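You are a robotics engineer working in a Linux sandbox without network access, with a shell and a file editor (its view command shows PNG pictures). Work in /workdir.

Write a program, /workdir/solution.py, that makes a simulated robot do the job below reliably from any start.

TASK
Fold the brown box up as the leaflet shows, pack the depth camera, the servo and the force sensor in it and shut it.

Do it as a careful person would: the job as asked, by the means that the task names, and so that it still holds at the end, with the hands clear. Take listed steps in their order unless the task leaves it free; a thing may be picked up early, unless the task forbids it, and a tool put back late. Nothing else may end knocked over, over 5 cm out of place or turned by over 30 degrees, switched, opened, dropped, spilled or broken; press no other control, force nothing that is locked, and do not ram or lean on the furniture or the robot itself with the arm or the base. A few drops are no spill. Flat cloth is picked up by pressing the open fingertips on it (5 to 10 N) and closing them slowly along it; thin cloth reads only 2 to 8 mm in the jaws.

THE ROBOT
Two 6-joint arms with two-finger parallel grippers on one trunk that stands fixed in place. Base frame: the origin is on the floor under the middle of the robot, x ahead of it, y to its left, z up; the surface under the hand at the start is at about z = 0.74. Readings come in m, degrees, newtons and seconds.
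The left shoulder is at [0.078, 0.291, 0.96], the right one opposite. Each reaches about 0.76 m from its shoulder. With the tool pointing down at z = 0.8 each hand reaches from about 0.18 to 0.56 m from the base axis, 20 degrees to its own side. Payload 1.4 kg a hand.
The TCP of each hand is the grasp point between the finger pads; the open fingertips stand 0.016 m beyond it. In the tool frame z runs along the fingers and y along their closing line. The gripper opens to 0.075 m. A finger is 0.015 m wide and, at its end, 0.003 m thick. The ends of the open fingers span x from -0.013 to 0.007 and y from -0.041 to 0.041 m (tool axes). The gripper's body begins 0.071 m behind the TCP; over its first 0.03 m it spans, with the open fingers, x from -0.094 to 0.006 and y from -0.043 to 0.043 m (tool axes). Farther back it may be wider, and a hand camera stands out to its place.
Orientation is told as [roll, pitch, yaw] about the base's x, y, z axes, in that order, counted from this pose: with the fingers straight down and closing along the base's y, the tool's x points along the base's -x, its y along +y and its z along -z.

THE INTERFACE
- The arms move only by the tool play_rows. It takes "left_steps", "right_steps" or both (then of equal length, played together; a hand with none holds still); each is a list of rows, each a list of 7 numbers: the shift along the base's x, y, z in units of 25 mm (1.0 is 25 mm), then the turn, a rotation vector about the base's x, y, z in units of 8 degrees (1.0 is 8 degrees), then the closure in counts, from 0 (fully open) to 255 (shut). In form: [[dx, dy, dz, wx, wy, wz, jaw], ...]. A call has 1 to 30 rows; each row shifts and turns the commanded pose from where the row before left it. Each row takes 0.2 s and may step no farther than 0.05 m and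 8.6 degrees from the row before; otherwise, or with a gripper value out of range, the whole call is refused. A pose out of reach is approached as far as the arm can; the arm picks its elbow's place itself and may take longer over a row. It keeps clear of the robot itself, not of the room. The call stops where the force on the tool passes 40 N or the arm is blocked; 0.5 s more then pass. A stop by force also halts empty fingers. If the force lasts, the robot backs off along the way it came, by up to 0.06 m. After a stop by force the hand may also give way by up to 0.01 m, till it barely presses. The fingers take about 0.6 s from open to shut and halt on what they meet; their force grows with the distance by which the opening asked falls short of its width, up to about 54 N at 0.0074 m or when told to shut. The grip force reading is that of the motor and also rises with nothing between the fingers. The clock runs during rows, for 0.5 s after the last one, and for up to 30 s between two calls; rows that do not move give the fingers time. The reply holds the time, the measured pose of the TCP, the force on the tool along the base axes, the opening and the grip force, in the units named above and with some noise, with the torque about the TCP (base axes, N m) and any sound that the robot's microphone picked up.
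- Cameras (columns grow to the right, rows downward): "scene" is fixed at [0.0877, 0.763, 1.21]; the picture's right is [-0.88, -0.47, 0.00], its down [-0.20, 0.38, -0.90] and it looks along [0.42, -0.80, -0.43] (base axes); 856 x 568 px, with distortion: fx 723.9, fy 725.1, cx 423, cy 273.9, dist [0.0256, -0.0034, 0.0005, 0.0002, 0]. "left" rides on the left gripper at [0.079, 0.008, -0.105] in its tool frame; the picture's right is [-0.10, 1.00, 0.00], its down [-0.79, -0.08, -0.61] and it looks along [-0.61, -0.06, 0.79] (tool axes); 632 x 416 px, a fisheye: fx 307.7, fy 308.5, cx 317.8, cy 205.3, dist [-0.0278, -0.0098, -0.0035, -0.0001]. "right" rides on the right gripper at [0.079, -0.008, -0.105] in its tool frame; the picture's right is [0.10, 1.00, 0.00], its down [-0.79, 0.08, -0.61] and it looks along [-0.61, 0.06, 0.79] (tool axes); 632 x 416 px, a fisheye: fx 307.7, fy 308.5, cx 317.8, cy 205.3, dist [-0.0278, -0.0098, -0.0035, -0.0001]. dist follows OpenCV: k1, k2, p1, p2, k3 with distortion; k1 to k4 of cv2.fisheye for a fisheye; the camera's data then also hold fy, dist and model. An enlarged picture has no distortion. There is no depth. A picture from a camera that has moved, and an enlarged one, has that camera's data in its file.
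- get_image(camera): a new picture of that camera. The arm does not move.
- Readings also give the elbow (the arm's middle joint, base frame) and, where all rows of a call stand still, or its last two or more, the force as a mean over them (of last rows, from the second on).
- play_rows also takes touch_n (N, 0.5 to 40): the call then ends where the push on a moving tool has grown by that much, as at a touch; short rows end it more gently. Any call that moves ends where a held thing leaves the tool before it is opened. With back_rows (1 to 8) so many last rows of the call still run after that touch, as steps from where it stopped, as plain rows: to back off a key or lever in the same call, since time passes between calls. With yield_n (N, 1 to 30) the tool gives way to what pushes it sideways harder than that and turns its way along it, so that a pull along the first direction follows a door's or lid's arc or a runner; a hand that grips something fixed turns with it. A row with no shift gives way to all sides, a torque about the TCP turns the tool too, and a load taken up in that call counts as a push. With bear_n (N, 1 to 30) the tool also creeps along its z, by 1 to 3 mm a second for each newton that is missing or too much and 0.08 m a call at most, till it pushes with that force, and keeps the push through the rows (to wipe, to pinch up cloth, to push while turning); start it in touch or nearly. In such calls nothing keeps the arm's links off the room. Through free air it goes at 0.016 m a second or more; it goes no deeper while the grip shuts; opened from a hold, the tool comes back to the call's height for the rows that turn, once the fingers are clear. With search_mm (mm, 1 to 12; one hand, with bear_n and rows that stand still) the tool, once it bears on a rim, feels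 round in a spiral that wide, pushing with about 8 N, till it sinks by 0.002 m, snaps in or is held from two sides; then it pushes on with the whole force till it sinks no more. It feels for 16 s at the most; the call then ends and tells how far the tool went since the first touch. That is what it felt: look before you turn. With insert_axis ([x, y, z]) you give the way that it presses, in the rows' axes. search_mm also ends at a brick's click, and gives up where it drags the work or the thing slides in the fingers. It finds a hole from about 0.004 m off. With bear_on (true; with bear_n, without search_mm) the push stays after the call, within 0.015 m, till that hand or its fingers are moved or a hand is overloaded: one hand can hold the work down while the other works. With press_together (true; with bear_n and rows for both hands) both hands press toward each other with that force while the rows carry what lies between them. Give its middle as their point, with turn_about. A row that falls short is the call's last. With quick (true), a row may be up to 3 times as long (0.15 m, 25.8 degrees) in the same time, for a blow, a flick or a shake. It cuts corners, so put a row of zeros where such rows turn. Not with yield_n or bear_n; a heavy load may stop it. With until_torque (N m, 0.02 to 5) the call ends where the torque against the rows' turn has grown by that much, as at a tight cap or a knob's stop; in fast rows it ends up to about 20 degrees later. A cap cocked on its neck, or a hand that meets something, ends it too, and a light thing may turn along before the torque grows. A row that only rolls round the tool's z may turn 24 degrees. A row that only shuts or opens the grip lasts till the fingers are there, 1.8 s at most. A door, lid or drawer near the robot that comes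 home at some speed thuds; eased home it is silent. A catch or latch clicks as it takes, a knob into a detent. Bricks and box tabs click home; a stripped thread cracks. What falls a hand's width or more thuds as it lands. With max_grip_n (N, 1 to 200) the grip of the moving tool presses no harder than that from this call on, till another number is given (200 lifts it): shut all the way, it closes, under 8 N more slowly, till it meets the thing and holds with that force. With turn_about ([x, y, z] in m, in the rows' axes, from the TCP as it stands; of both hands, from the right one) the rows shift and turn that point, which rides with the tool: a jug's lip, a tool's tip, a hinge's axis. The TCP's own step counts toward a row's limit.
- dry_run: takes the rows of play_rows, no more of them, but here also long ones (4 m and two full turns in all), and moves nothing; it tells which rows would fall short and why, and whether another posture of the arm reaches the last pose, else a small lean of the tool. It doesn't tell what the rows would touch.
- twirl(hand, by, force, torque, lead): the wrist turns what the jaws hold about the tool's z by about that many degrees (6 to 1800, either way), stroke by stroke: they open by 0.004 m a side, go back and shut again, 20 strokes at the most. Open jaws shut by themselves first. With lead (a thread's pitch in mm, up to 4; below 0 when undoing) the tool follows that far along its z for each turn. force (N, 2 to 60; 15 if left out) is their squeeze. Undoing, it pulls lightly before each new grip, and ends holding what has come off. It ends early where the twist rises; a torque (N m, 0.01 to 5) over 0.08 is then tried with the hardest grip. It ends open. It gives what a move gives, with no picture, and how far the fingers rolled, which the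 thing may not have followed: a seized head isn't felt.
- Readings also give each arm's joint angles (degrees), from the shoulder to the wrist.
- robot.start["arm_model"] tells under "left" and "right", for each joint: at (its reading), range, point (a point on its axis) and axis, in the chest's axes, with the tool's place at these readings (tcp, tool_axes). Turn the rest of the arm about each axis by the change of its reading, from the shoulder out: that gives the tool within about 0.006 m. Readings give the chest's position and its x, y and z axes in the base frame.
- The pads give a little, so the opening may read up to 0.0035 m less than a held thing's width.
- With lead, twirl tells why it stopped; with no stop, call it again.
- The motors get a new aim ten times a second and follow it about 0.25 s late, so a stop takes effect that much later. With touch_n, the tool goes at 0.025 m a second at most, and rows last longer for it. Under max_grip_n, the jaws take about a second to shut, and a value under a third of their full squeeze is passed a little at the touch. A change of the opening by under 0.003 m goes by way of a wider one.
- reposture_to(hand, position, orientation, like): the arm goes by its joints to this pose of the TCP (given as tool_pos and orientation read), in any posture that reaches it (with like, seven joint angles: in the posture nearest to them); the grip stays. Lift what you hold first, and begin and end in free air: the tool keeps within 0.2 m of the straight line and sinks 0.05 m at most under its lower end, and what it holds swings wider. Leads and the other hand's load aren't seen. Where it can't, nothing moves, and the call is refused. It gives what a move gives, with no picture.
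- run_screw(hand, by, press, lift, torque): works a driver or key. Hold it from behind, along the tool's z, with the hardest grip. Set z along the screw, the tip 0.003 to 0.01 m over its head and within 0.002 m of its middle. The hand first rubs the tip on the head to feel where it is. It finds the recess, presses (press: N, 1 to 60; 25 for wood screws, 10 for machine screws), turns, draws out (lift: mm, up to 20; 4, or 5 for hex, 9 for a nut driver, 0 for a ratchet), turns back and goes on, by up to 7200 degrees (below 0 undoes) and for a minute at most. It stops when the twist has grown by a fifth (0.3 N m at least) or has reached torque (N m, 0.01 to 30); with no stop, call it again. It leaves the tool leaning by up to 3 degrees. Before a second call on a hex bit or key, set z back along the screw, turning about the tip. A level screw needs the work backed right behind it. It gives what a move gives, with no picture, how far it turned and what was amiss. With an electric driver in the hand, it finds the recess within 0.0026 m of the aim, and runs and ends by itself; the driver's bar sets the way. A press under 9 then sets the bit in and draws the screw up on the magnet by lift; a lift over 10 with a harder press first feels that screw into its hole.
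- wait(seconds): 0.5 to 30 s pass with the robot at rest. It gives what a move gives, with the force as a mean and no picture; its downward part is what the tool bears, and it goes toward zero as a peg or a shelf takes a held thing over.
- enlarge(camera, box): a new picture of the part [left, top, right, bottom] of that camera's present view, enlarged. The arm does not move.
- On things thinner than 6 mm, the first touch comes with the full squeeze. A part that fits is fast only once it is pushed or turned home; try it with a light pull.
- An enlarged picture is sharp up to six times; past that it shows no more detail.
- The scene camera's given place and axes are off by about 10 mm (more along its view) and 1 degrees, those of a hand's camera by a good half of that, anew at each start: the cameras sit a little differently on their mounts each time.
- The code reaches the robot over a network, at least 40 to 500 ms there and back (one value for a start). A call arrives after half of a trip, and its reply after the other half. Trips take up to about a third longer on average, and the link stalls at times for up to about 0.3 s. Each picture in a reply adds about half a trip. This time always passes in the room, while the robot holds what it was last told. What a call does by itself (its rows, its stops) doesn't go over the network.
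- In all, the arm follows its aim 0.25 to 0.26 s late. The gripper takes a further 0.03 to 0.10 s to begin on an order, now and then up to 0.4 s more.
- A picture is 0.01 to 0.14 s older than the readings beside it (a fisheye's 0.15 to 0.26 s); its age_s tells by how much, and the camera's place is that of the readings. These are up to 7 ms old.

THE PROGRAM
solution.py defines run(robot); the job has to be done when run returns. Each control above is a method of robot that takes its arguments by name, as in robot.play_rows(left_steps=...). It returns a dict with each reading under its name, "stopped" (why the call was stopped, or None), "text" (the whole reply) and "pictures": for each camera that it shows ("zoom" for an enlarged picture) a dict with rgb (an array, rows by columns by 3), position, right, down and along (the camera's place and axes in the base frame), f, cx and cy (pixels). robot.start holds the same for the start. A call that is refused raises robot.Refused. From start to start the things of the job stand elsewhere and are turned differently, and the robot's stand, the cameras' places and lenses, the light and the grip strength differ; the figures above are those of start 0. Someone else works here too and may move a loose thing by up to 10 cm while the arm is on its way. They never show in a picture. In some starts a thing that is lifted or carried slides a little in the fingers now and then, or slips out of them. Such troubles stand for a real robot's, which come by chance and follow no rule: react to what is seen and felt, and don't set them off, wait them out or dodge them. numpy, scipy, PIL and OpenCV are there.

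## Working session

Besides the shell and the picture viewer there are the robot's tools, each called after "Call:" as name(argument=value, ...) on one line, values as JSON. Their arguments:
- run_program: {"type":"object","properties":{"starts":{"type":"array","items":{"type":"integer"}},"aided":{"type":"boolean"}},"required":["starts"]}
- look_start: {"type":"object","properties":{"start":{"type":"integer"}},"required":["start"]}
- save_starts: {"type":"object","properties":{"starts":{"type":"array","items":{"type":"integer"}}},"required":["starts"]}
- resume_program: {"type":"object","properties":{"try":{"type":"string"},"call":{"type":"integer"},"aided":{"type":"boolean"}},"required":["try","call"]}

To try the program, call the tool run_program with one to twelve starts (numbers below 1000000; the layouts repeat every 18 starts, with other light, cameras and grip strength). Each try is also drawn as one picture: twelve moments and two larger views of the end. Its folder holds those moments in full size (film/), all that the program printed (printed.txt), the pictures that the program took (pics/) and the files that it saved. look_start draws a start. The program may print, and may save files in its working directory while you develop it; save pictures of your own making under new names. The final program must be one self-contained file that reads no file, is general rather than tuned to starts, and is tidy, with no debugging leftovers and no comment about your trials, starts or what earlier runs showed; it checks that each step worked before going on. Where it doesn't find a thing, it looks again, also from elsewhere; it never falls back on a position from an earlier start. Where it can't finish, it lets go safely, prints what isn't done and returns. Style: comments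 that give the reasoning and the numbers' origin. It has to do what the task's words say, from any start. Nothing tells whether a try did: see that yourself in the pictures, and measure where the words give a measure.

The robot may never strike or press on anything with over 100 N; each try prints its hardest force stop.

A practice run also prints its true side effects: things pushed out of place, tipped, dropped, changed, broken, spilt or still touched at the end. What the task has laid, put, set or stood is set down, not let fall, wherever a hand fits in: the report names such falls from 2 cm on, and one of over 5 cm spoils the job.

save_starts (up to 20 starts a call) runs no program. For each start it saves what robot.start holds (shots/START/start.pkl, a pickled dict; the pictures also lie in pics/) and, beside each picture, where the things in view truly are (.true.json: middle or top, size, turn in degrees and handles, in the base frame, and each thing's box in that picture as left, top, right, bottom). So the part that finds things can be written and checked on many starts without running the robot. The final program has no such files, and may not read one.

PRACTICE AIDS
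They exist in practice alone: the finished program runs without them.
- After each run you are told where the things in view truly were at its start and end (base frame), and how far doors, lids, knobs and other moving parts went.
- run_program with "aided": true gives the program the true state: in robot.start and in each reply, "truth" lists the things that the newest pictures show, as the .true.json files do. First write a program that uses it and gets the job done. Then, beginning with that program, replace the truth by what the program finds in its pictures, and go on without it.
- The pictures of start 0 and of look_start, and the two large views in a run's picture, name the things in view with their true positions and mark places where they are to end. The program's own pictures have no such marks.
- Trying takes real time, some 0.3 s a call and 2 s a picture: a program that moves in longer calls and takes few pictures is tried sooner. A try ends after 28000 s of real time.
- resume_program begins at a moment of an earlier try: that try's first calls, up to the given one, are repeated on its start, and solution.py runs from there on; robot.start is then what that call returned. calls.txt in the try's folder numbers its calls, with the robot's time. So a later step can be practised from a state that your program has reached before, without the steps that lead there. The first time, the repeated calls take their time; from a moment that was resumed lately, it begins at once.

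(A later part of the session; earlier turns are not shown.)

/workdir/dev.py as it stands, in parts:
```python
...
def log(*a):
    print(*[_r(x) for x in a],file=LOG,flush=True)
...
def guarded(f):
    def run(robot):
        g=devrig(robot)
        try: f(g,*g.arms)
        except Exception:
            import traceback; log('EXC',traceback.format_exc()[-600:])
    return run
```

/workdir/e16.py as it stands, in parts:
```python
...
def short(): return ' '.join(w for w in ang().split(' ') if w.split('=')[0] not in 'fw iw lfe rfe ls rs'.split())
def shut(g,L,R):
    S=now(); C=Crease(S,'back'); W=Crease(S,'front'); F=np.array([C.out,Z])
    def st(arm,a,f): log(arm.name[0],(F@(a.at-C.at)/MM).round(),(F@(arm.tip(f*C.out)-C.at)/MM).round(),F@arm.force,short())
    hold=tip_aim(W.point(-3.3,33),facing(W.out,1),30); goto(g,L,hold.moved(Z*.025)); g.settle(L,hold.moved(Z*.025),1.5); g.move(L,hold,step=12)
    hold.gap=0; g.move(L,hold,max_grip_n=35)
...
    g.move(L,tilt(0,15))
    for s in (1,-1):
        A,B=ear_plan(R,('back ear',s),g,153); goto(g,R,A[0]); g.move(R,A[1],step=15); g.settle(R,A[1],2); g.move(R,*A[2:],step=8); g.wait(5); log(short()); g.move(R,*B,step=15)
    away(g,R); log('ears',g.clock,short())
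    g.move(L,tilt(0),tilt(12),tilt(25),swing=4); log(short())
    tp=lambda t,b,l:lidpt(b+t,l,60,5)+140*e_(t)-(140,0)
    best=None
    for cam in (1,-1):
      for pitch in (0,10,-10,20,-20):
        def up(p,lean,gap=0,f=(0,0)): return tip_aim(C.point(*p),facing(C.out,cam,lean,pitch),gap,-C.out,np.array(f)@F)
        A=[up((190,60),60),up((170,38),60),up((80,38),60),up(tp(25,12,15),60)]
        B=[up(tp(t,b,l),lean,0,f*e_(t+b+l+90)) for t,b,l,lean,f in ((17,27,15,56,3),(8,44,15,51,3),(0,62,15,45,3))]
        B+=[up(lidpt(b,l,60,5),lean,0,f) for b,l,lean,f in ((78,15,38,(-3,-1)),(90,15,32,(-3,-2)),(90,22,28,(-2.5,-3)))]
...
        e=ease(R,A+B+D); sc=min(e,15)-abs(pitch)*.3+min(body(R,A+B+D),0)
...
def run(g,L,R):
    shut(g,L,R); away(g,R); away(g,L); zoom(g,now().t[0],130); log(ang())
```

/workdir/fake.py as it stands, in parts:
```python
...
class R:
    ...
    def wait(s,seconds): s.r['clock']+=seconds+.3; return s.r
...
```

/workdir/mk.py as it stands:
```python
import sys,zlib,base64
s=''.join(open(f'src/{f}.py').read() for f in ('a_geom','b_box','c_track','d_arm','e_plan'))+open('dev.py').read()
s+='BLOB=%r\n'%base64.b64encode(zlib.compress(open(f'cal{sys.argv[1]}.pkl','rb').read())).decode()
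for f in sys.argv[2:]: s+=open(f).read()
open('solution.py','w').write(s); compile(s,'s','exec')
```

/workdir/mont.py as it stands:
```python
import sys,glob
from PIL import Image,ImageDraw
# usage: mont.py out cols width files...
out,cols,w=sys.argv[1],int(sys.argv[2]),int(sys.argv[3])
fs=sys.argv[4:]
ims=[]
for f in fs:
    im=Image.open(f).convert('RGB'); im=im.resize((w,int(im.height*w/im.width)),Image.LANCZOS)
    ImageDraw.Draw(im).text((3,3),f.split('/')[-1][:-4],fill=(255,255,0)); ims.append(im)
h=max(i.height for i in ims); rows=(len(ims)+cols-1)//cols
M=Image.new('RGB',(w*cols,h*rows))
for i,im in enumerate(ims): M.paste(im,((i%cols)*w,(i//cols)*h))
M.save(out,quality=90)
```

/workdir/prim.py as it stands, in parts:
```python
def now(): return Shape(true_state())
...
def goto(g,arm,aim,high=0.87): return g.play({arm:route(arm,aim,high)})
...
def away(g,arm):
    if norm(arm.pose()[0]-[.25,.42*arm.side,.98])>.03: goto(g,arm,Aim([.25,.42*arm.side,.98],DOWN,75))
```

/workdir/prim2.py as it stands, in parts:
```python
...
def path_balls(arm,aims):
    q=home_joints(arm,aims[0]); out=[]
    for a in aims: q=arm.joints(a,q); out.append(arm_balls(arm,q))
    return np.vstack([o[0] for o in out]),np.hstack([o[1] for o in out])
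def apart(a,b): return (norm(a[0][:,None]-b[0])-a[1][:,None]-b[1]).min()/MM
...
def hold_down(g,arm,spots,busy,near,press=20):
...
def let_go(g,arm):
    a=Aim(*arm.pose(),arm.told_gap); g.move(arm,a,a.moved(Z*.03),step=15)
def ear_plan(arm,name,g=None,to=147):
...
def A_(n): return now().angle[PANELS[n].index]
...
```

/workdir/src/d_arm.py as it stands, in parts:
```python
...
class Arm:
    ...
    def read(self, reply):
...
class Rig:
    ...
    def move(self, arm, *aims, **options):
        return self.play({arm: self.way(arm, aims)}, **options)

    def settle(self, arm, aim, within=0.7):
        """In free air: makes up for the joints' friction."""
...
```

Call:
resume_program(try="044_start6", call=421, aided=true)

```text
start 6: the program ran to its end; ended at 874 s after 6 calls; force stops 0; side effects: kit front is still touched; kit inner is still touched; kit left back ear is still touched; picture: runs/045_start6/film.png
truly, at the start (base frame, m): brown box middle [0.382, -0.057, 0.741], turned -156.0 degrees; depth camera middle [0.273, -0.378, 0.75], turned -25.0 degrees; brown box inside top [0.382, -0.059, 0.743], turned -156.0 degrees; servo middle [0.338, 0.31, 0.75], turned -15.0 degrees; force sensor middle [0.208, 0.145, 0.749], turned -21.0 degrees; brown box right back ear middle [0.316, -0.188, 0.741], turned to 0.0 degrees (shut 90.0, open 0.0); brown box right lid wing middle [0.362, -0.265, 0.741], turned to 0.0 degrees (shut 90.0, open 0.0); brown box back wall middle [0.42, -0.141, 0.741], turned to -0.0 degrees (shut 90.0, open 0.0); brown box right side middle [0.278, -0.105, 0.741], turned to 0.0 degrees (shut 90.0, open 0.0); brown box lid middle [0.455, -0.22, 0.741], turned to -0.0 degrees (shut 90.0, open 0.0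); brown box inner wall middle [0.323, 0.073, 0.741], turned to 0.0 degrees (shut 90.0, open 0.0); brown box lid flap middle [0.489, -0.295, 0.741], turned to 0.0 degrees (shut 90.0, open 0.0); brown box wall top middle [0.333, 0.05, 0.741], turned to -0.0 degrees (shut 90.0, open 0.0); brown box front wall middle [0.344, 0.026, 0.741], turned to -0.0 degrees (shut 90.0, open 0.0); brown box right front ear middle [0.239, -0.019, 0.741], turned to -0.0 degrees (shut 90.0, open 0.0); brown box left back ear middle [0.523, -0.094, 0.741], turned to 0.0 degrees (shut 90.0, open 0.0)
truly, at the end (base frame, m): brown box middle [0.396, 0.017, 0.742], turned -172.0 degrees; depth camera middle [0.273, -0.378, 0.75], turned -25.0 degrees; brown box inside top [0.396, 0.015, 0.744], turned -172.0 degrees; servo middle [0.338, 0.31, 0.75], turned -15.0 degrees; force sensor middle [0.208, 0.145, 0.749], turned -21.0 degrees; brown box wall top middle [0.387, 0.083, 0.787], turned to 81.9 degrees (shut 90.0, open 0.0); brown box inner wall middle [0.388, 0.079, 0.765], turned to 98.6 degrees (shut 90.0, open 0.0); brown box front wall middle [0.387, 0.086, 0.764], turned to 89.5 degrees (shut 90.0, open 0.0); brown box left back ear middle [0.472, -0.029, 0.766], turned to 112.9 degrees (shut 90.0, open 0.0); brown box back wall middle [0.409, -0.074, 0.744], turned to -0.5 degrees (shut 90.0, open 0.0); brown box right front ear middle [0.324, 0.074, 0.765], turned to 89.6 degrees (shut 90.0, open 0.0); brown box left side middle [0.487, 0.029, 0.765], turned to 88.7 degrees (shut 90.0, open 0.0); brown box right back ear middle [0.339, -0.058, 0.766], turned to 88.7 degrees (shut 90.0, open 0.0); brown box right side middle [0.305, 0.004, 0.765], turned to 88.7 degrees (shut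 90.0, open 0.0); brown box lid middle [0.42, -0.16, 0.744], turned to 0.0 degrees (shut 90.0, open 0.0); brown box left lid wing middle [0.506, -0.151, 0.761], turned to 91.3 degrees (shut 90.0, open 0.0)
truly, parts that move: brown box right back ear turns from 90 (shut) to 0 (open) degrees: 0 at the start, 0 to 149.9 on the way, 88.7 at the end; brown box right lid wing turns from 90 (shut) to 0 (open) degrees: 0 at the start, 0 to 89.2 on the way, 89.2 at the end; brown box back wall turns from 90 (shut) to 0 (open) degrees: -0 at the start, -0.5 to -0 on the way, -0.5 at the end; brown box right side turns from 90 (shut) to 0 (open) degrees: 0 at the start, 0 to 88.7 on the way, 88.7 at the end; brown box lid turns from 90 (shut) to 0 (open) degrees: -0 at the start, -0 to -0 on the way, 0 at the end; brown box inner wall turns from 90 (shut) to 0 (open) degrees: 0 at the start, 0 to 99.7 on the way, 98.6 at the end; brown box lid flap turns from 90 (shut) to 0 (open) degrees: 0 at the start, 0 to 65.4 on the way, 65.4 at the end; brown box wall top turns from 90 (shut) to 0 (open) degrees: -0 at the start, -0 to 81.9 on the way, 81.9 at the end
```

```bash
cd /workdir; ./lg 045 10 300; python3 mont.py v/a.jpg 3 600 runs/045_start6/pics/*{zoom,left,right}.png
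```

```text
045_start6/log.txt
[-18.1, 64.3, 8.1] [-70.2, 38.7, 13.1] [-4.7, -15.7, 5.8] [3.4, 6.5, 12.8] [29.6, 50.2, 82.6, 45.9, 92.5, 100.7] -27.1 | fw=90 iw=99 lbe=113 llw=91 ls=89 rbe=89 rlw=89 rs=89 wt=82 [0.396, 0.016, 0.743] -172.0 t1
```

View /workdir/v/a.jpg

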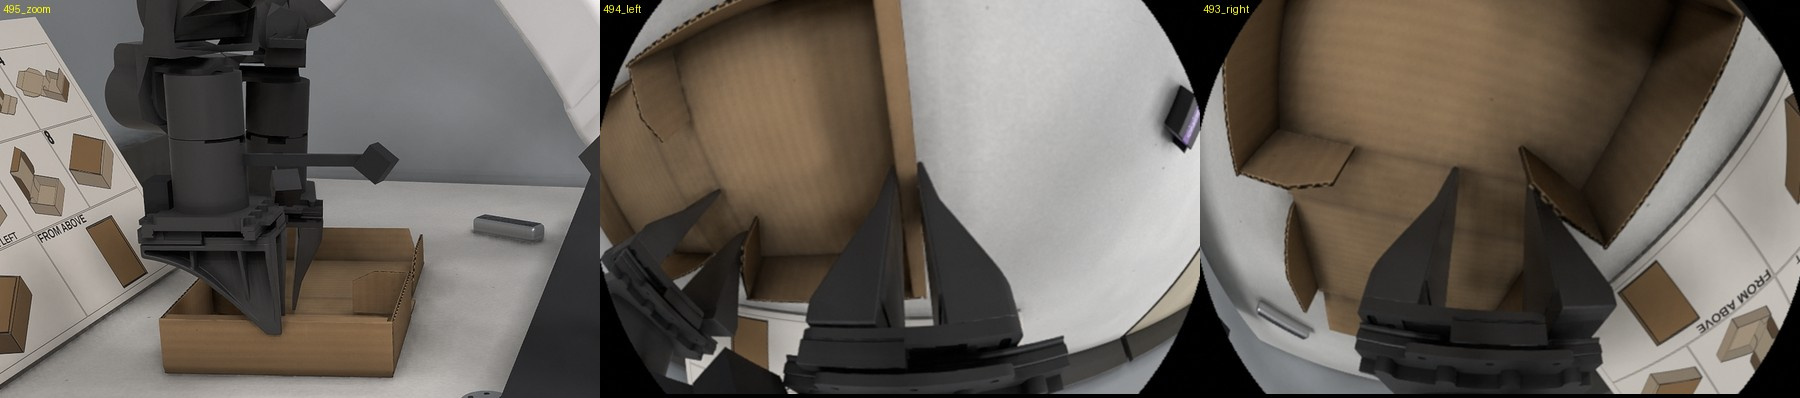

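```bash
cd /workdir
python3 - <<'E'
s=open('e16.py').read()
a=s.index("    g.move(L,tilt(0,15))"); b=s.index("    g.move(L,tilt(0),")
s=s[:a]+s[b:]
s=s.replace("    shut(g,L,R);","""    for s in (1,-1):
        A,B=ear_plan(R,('back ear',s),None,153)
        hold_down(g,L,[('top',(u,-116)) for u in (-70,0,70)],path_balls(R,A),now().t[0],22)
        A,B=ear_plan(R,('back ear',s),g,153); goto(g,R,A[0]); g.move(R,A[1],step=15); g.settle(R,A[1],2); g.move(R,*A[2:],step=8); g.wait(5); log(short()); g.move(R,*B,step=15); away(g,R); let_go(g,L)
    away(g,L); log('ears',g.clock,short()); assert min(A_(('back ear',s)) for s in (1,-1))>82
    shut(g,L,R);""")
open('e16.py','w').write(s)
s=open('dev.py').read()
s=s.replace("traceback.format_exc()[-600:]","[l.strip()[:90] for l in traceback.format_exc().split('\\n') if l[:3]!='   '][-5:]")
open('dev.py','w').write(s)
E
python3 mk.py 6 prim.py prim2.py e16.py; python3 fake.py 6 041 | tail -3; grep -E '^(HOLD|EXC)' /tmp/fk/log.txt | cut -c1-250
```

```text
ok 75.39999999999999
HOLD left [-17.6, 67.0, 16.4, 'top', [-70, -116], 0, 25]
HOLD left [-14.5, 50.2, 32.0, 'top', [70, -116], -45, 15]
EXC ['Traceback (most recent call last):', 'File "/workdir/solution.py", line 738, in run', 'File "/workdir/solution.py", line 989, in run', 'AssertionError', '']
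```

Call:
resume_program(try="041_start6", call=395, aided=true)

```text
start 6: the program ran to its end; ended at 819 s after 2 calls; force stops 0; side effects: none; picture: runs/046_start6/film.png
truly, at the start (base frame, m): brown box middle [0.382, -0.057, 0.741], turned -156.0 degrees; depth camera middle [0.273, -0.378, 0.75], turned -25.0 degrees; brown box inside top [0.382, -0.059, 0.743], turned -156.0 degrees; servo middle [0.338, 0.31, 0.75], turned -15.0 degrees; force sensor middle [0.208, 0.145, 0.749], turned -21.0 degrees; brown box right back ear middle [0.316, -0.188, 0.741], turned to 0.0 degrees (shut 90.0, open 0.0); brown box right lid wing middle [0.362, -0.265, 0.741], turned to 0.0 degrees (shut 90.0, open 0.0); brown box back wall middle [0.42, -0.141, 0.741], turned to -0.0 degrees (shut 90.0, open 0.0); brown box right side middle [0.278, -0.105, 0.741], turned to 0.0 degrees (shut 90.0, open 0.0); brown box lid middle [0.455, -0.22, 0.741], turned to -0.0 degrees (shut 90.0, open 0.0); brown box inner wall middle [0.323, 0.073, 0.741], turned to 0.0 degrees (shut 90.0, open 0.0); brown box lid flap middle [0.489, -0.295, 0.741], turned to 0.0 degrees (shut 90.0, open 0.0); brown box wall top middle [0.333, 0.05, 0.741], turned to -0.0 degrees (shut 90.0, open 0.0); brown box front wall middle [0.344, 0.026, 0.741], turned to -0.0 degrees (shut 90.0, open 0.0); brown box right front ear middle [0.239, -0.019, 0.741], turned to -0.0 degrees (shut 90.0, open 0.0); brown box left back ear middle [0.523, -0.094, 0.741], turned to 0.0 degrees (shut 90.0, open 0.0)
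truly, at the end (base frame, m): brown box middle [0.393, 0.011, 0.742], turned -173.0 degrees; depth camera middle [0.273, -0.378, 0.75], turned -25.0 degrees; brown box inside top [0.394, 0.01, 0.743], turned -173.0 degrees; servo middle [0.338, 0.31, 0.75], turned -15.0 degrees; force sensor middle [0.208, 0.145, 0.749], turned -21.0 degrees; brown box lid flap middle [0.422, -0.237, 0.758], turned to 65.4 degrees (shut 90.0, open 0.0); brown box right lid wing middle [0.327, -0.178, 0.758], turned to 89.2 degrees (shut 90.0, open 0.0); brown box lid middle [0.414, -0.166, 0.741], turned to 0.0 degrees (shut 90.0, open 0.0); brown box wall top middle [0.386, 0.077, 0.787], turned to 80.7 degrees (shut 90.0, open 0.0); brown box right back ear middle [0.335, -0.066, 0.765], turned to 79.0 degrees (shut 90.0, open 0.0); brown box left lid wing middle [0.5, -0.159, 0.758], turned to 91.4 degrees (shut 90.0, open 0.0); brown box front wall middle [0.385, 0.08, 0.764], turned to 89.4 degrees (shut 90.0, open 0.0); brown box inner wall middle [0.386, 0.073, 0.765], turned to 98.3 degrees (shut 90.0, open 0.0); brown box back wall middle [0.404, -0.08, 0.742], turned to -0.0 degrees (shut 90.0, open 0.0)
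truly, parts that move: brown box right back ear turns from 90 (shut) to 0 (open) degrees: 0 at the start, 0 to 79 on the way, 79 at the end; brown box right lid wing turns from 90 (shut) to 0 (open) degrees: 0 at the start, 0 to 89.2 on the way, 89.2 at the end; brown box back wall turns from 90 (shut) to 0 (open) degrees: -0 at the start, -0 to -0 on the way, -0 at the end; brown box right side turns from 90 (shut) to 0 (open) degrees: 0 at the start, 0 to 0 on the way, 0 at the end; brown box lid turns from 90 (shut) to 0 (open) degrees: -0 at the start, -0 to -0 on the way, 0 at the end; brown box inner wall turns from 90 (shut) to 0 (open) degrees: 0 at the start, 0 to 98.3 on the way, 98.3 at the end; brown box lid flap turns from 90 (shut) to 0 (open) degrees: 0 at the start, 0 to 65.4 on the way, 65.4 at the end; brown box wall top turns from 90 (shut) to 0 (open) degrees: -0 at the start, -0 to 80.7 on the way, 80.7 at the end
```

```bash
cd /workdir; ./lg 046 44 190 | sed -E 's/\.0([],])/\1/g';  tail -1 runs/046_start6/calls.txt; python3 mont.py v/a.jpg 3 560 runs/046_start6/pics/*zoom.png
```

```text
046_start6/log.txt
EXC ['File "solution.py", line 738, in run', 'File "solution.py", line 986, in run', 'File "solution.py", line 812, in ear_plan', 'StopIteration', '']
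397 819.0 s waitTraceback (most recent call last):
  File "/workdir/mont.py", line 8, in <module>
    im=Image.open(f).convert('RGB'); im=im.resize((w,int(im.height*w/im.width)),Image.LANCZOS)
       ~~~~~~~~~~^^^
    fp = builtins.open(filename, "rb")
FileNotFoundError: [Errno 2] No such file or directory: 'runs/046_start6/pics/*zoom.png'
```

View /workdir/v/a.jpg

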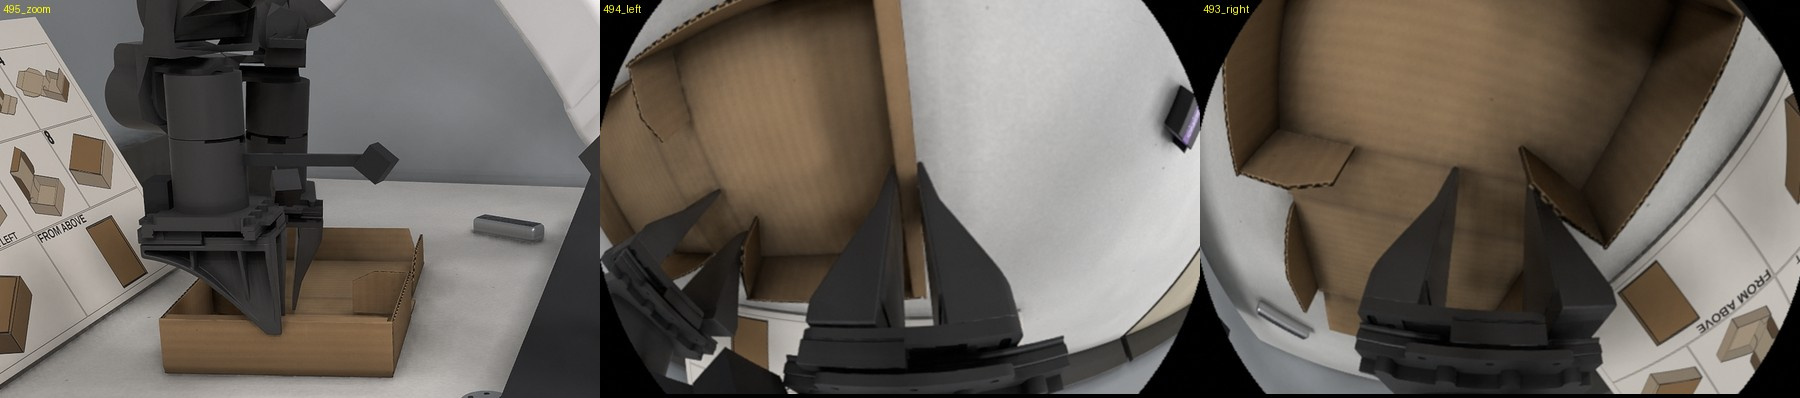

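```bash
cd /workdir && ls && cat dev.py && cat e16.py
```

```text
cal11.pkl
cal2.pkl
cal6.pkl
calfit.py
calfit2.py
cam.py
dev.py
e1.py
e10.py
e11.py
e12.py
e13.py
e14.py
e15.py
e16.py
e17.py
e2.py
e3.py
e4.py
e5.py
e6.py
e7.py
e8.py
e9.py
fake.py
flatfit.py
kin.py
lay.py
lg
lib0.py
lib1.py
log.txt
mk.py
mont.py
pics
prim.py
prim2.py
runs
shots
solution.py
src
start0
t1.py
t2.py
t3.py
t4.py
t5.py
t6.py
v

# ======== development helpers (not part of the final program)
import pickle,zlib,base64
LOG=open('log.txt','w'); REC=[]; TRUTH={}
NAMES={'front wall':'front','wall top':'top','inner wall':'inner','back wall':'back','lid':'lid','lid flap':'flap'}
for _s,_n in ((1,'right'),(-1,'left')):
    for _a,_b in (('side','side'),('front ear','front ear'),('back ear','back ear'),('lid wing','wing')): NAMES[_n+' '+_a]=(_b,_s)
def _r(x):
    if isinstance(x,np.ndarray): return np.round(x,1).tolist()
    if isinstance(x,float): return round(float(x),1)
    if isinstance(x,(tuple,list)): return [_r(y) for y in x]
    return x
def log(*a):
    print(*[_r(x) for x in a],file=LOG,flush=True)
def ang():
    b=TRUTH.get('brown box',{'centre':0,'yaw':0,'tilt':0})
    return '| '+' '.join('%s=%.0f%s'%(''.join(w[0] for w in k.split()),t['now'],'?'*t.get('old',0)) for k,t in sorted(TRUTH.items()) if 'now' in t and abs(t['now'])>1.5)+' %s %s t%s'%(b['centre'],b['yaw'],b['tilt'])
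_take=Rig.take
def take(self,reply):
    for t in TRUTH.values(): t['old']=1
    for t in reply.get('truth',[]): t.pop('old',0); TRUTH[t['name'].replace('brown box ','')]=t
    if 'clock' not in reply: return reply
    self.clock=reply['clock']
    extra=[l[:260] for l in reply['text'].split('\n') if l and not l.startswith(('left_','right_','clock','chest','stops so far','stopped in','left joints allow','right joints allow','picture'))]
    if extra and 'pictures' not in reply or reply['stopped'] or (extra and not reply.get('pictures')): log('TEXT',reply['stopped'],extra)
    return _take(self,reply)
Rig.take=take
def picture(self,arm):
    reply=self.take(self.robot.get_image(camera=arm.name)); P=reply['pictures'][arm.name]
    REC.append(dict(eye=arm.eye,pic=P,q=arm.q,gap=arm.gap,truth={k:dict(t) for k,t in TRUTH.items()},qs=[a.q for a in self.arms],gaps=[a.gap for a in self.arms],x=self.tracker.x.copy(),cov=self.tracker.cov.copy()))
    pickle.dump(REC[-1],open('view%03d.pkl'%len(REC),'wb'))
    return View(arm.eye,P,arm.q,arm.gap)
Rig.picture=picture
def true_state(T=TRUTH):
    b=T['brown box']; x=np.zeros(5+len(PANELS)); x[:2]=b['centre'][:2]; x[5]=np.radians(b['yaw'])
    for k,n in NAMES.items():
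        if k in T: x[5+PANELS[n].index]=np.radians(T[k]['now'])
    return x
def devrig(robot):
    D=pickle.loads(zlib.decompress(base64.b64decode(BLOB)))
    g=Rig(robot,D['start']); g.tracker.x,g.tracker.cov=D['x'],D['cov']; g.free=[np.float32(f) for f in D['free']]
    g.take(robot.start); g.take(robot.get_image(camera='scene')); g.wait()
    for a in g.arms: a.resync(); a.told_gap=a.gap if a.grip<3 else 0
    return g
def ori(S,az,lu=0,lv=0):
    return rot(Z*S.state[5])@rot(np.radians([-lv,lu,0]))@turn(Z,az+180)@DOWN
def zoom(g,p,w=110):
    P=pickle.loads(zlib.decompress(base64.b64decode(BLOB)))['start']['pictures']['scene']; c=Lens(P).pixels((p-P['position'])@np.transpose([P[k] for k in ('right','down','along')]))
    g.robot.enlarge(camera='scene',box=[int(c[0]-w),int(c[1]-w*.75),int(c[0]+w),int(c[1]+w*.55)]); g.take(g.robot.get_image(camera='scene'))
def jmove(g,arm,aim):
    q0,q1=arm.q,arm.joints(aim,np.radians([0,30,80,60,90,0])); assert arm.chain.margin(q1)>0,np.degrees(q1); n=int(np.abs(q1-q0).max()/0.1)+1
    return g.play({arm:[(q0+(q1-q0)*k/n,aim.gap) for k in range(1,n+1)]})
def park(g,arm): jmove(g,arm,Aim([.25,.42*arm.side,.98],DOWN,75))
def guarded(f):
    def run(robot):
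        g=devrig(robot)
        try: f(g,*g.arms)
        except Exception:
            import traceback; log('EXC',[l.strip()[:90] for l in traceback.format_exc().split('\n') if l[:3]!='   '][-5:])
    return run
def e_(a): return np.array([cosd(a),sind(a)])
def lidpt(b,l,s,off=0): return 45*e_(b)+s*e_(b+l)+off*e_(b+l-90)
def flappt(b,l,f,s,off=0): return lidpt(b,l,128)+s*e_(b+l+f)+off*e_(b+l+f-90)
def short(): return ' '.join(w for w in ang().split(' ') if w.split('=')[0] not in 'fw iw lfe rfe ls rs'.split())
def shut(g,L,R):
    S=now(); C=Crease(S,'back'); W=Crease(S,'front'); F=np.array([C.out,Z])
    def st(arm,a,f): log(arm.name[0],(F@(a.at-C.at)/MM).round(),(F@(arm.tip(f*C.out)-C.at)/MM).round(),F@arm.force,short())
    hold=tip_aim(W.point(-3.3,33),facing(W.out,1),30); goto(g,L,hold.moved(Z*.025)); g.settle(L,hold.moved(Z*.025),1.5); g.move(L,hold,step=12)
    hold.gap=0; g.move(L,hold,max_grip_n=35)
    def tilt(t,f=4): T=turn(W.axis,-t); return Aim(W.at+T@(hold.p-W.at),T@hold.R,0,-f*Z,torque=W.axis*.4*(f==8))
    g.move(L,tilt(0),tilt(12),tilt(25),swing=4); log(short())
    tp=lambda t,b,l:lidpt(b+t,l,60,5)+140*e_(t)-(140,0)
    best=None
    for cam in (1,-1):
      for pitch in (0,10,-10,20,-20):
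        def up(p,lean,gap=0,f=(0,0)): return tip_aim(C.point(*p),facing(C.out,cam,lean,pitch),gap,-C.out,np.array(f)@F)
        A=[up((190,60),60),up((170,38),60),up((80,38),60),up(tp(25,12,15),60)]
        B=[up(tp(t,b,l),lean,0,f*e_(t+b+l+90)) for t,b,l,lean,f in ((17,27,15,56,3),(8,44,15,51,3),(0,62,15,45,3))]
        B+=[up(lidpt(b,l,60,5),lean,0,f) for b,l,lean,f in ((78,15,38,(-3,-1)),(90,15,32,(-3,-2)),(90,22,28,(-2.5,-3)))]
        D=[up(lidpt(90,l,60,off),lean,71,f) for l,off,lean,f in ((24,4,28,(-2,-3.5)),(35,3,28,(-1.7,-3.5)),(45,2.5,28,(-1.5,-3.5)),(58,1.5,30,(-1.3,-3.5)),(70,1.5,35,(-1,-3.5)))]
        e=ease(R,A+B+D); sc=min(e,15)-abs(pitch)*.3+min(body(R,A+B+D),0)
        if best is None or sc>best[0]: best=(sc,e,cam,pitch,A,B,D)
    log(best[:4]); _,_,cam,pitch,A,B,D=best
    goto(g,R,A[0]); g.settle(R,A[0],2); g.move(R,*A[1:],step=8); st(R,A[-1],-1)
    for t,a in zip((17,8,0,0,0,0),B): g.play({L:g.way(L,[tilt(t,8)]),R:g.way(R,[a])},step=6,swing=3); st(R,a,-1)
    zoom(g,C.at+Z*.05,150); assert A_('lid')<45
    def low(p,f=(0,0)): return tip_aim(C.point(*p),facing(W.out,1,25),0,None,np.array(f)@F)
    a=Aim(hold.p,hold.R,25); g.move(L,a); g.move(L,a.moved(Z*.022),low((-175,72)),step=12); log(short())
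    for a in D: g.move(R,a,step=4); st(R,a,-1)
    zoom(g,C.at+Z*.03,150); C=Crease(now(),'back')
    b,l,f=A_('back'),A_('lid'),A_('flap')
    a=low(flappt(b,l,f,25,12)); g.move(L,a,step=10); g.settle(L,a,1.5)
    for f,N in ((70,2),(80,5),(92,7),(103,7)):
        a=low(flappt(b,l,f,25,5),(N,0)); r=Aim(D[-1].p,D[-1].R,71,-C.out*N-2*Z)
        g.play({L:g.way(L,[a]),R:g.way(R,[r])},step=4); st(L,a,1)
    zoom(g,C.at+Z*.03,150)
    a=low(flappt(b,l+7,100,25,5),(7,0)); r=up(lidpt(90,78,60,1.5),35,71,(-7,-2))
    g.play({L:g.way(L,[a]),R:g.way(R,[r])},step=4); st(L,a,1)
    a=low(flappt(b,l+5,100,25,20)); r=up(lidpt(90,80,60,1.5),32,72,(-1,-5))
    g.play({L:g.way(L,[a]),R:g.way(R,[r])},step=8); st(R,r,-1)
    r=up(lidpt(90,91,60,1.5),32,72,(-1,-15)); g.move(R,r,step=3); st(R,r,-1); g.wait(5); st(R,r,-1); zoom(g,C.at+Z*.03,150)
    r=up(lidpt(90,90,62,3),32,75); g.move(R,r,r.moved((Z+C.out)*.05),step=8); log(short()); g.wait(10); log(short())
@guarded
def run(g,L,R):
    for s in (1,-1):
        A,B=ear_plan(R,('back ear',s),None,153)
        hold_down(g,L,[('top',(u,-116)) for u in (-70,0,70)],path_balls(R,A),now().t[0],22)
        A,B=ear_plan(R,('back ear',s),g,153); goto(g,R,A[0]); g.move(R,A[1],step=15); g.settle(R,A[1],2); g.move(R,*A[2:],step=8); g.wait(5); log(short()); g.move(R,*B,step=15); away(g,R); let_go(g,L)
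    away(g,L); log('ears',g.clock,short()); assert min(A_(('back ear',s)) for s in (1,-1))>82
    shut(g,L,R); away(g,R); away(g,L); zoom(g,now().t[0],130); log(ang())
```

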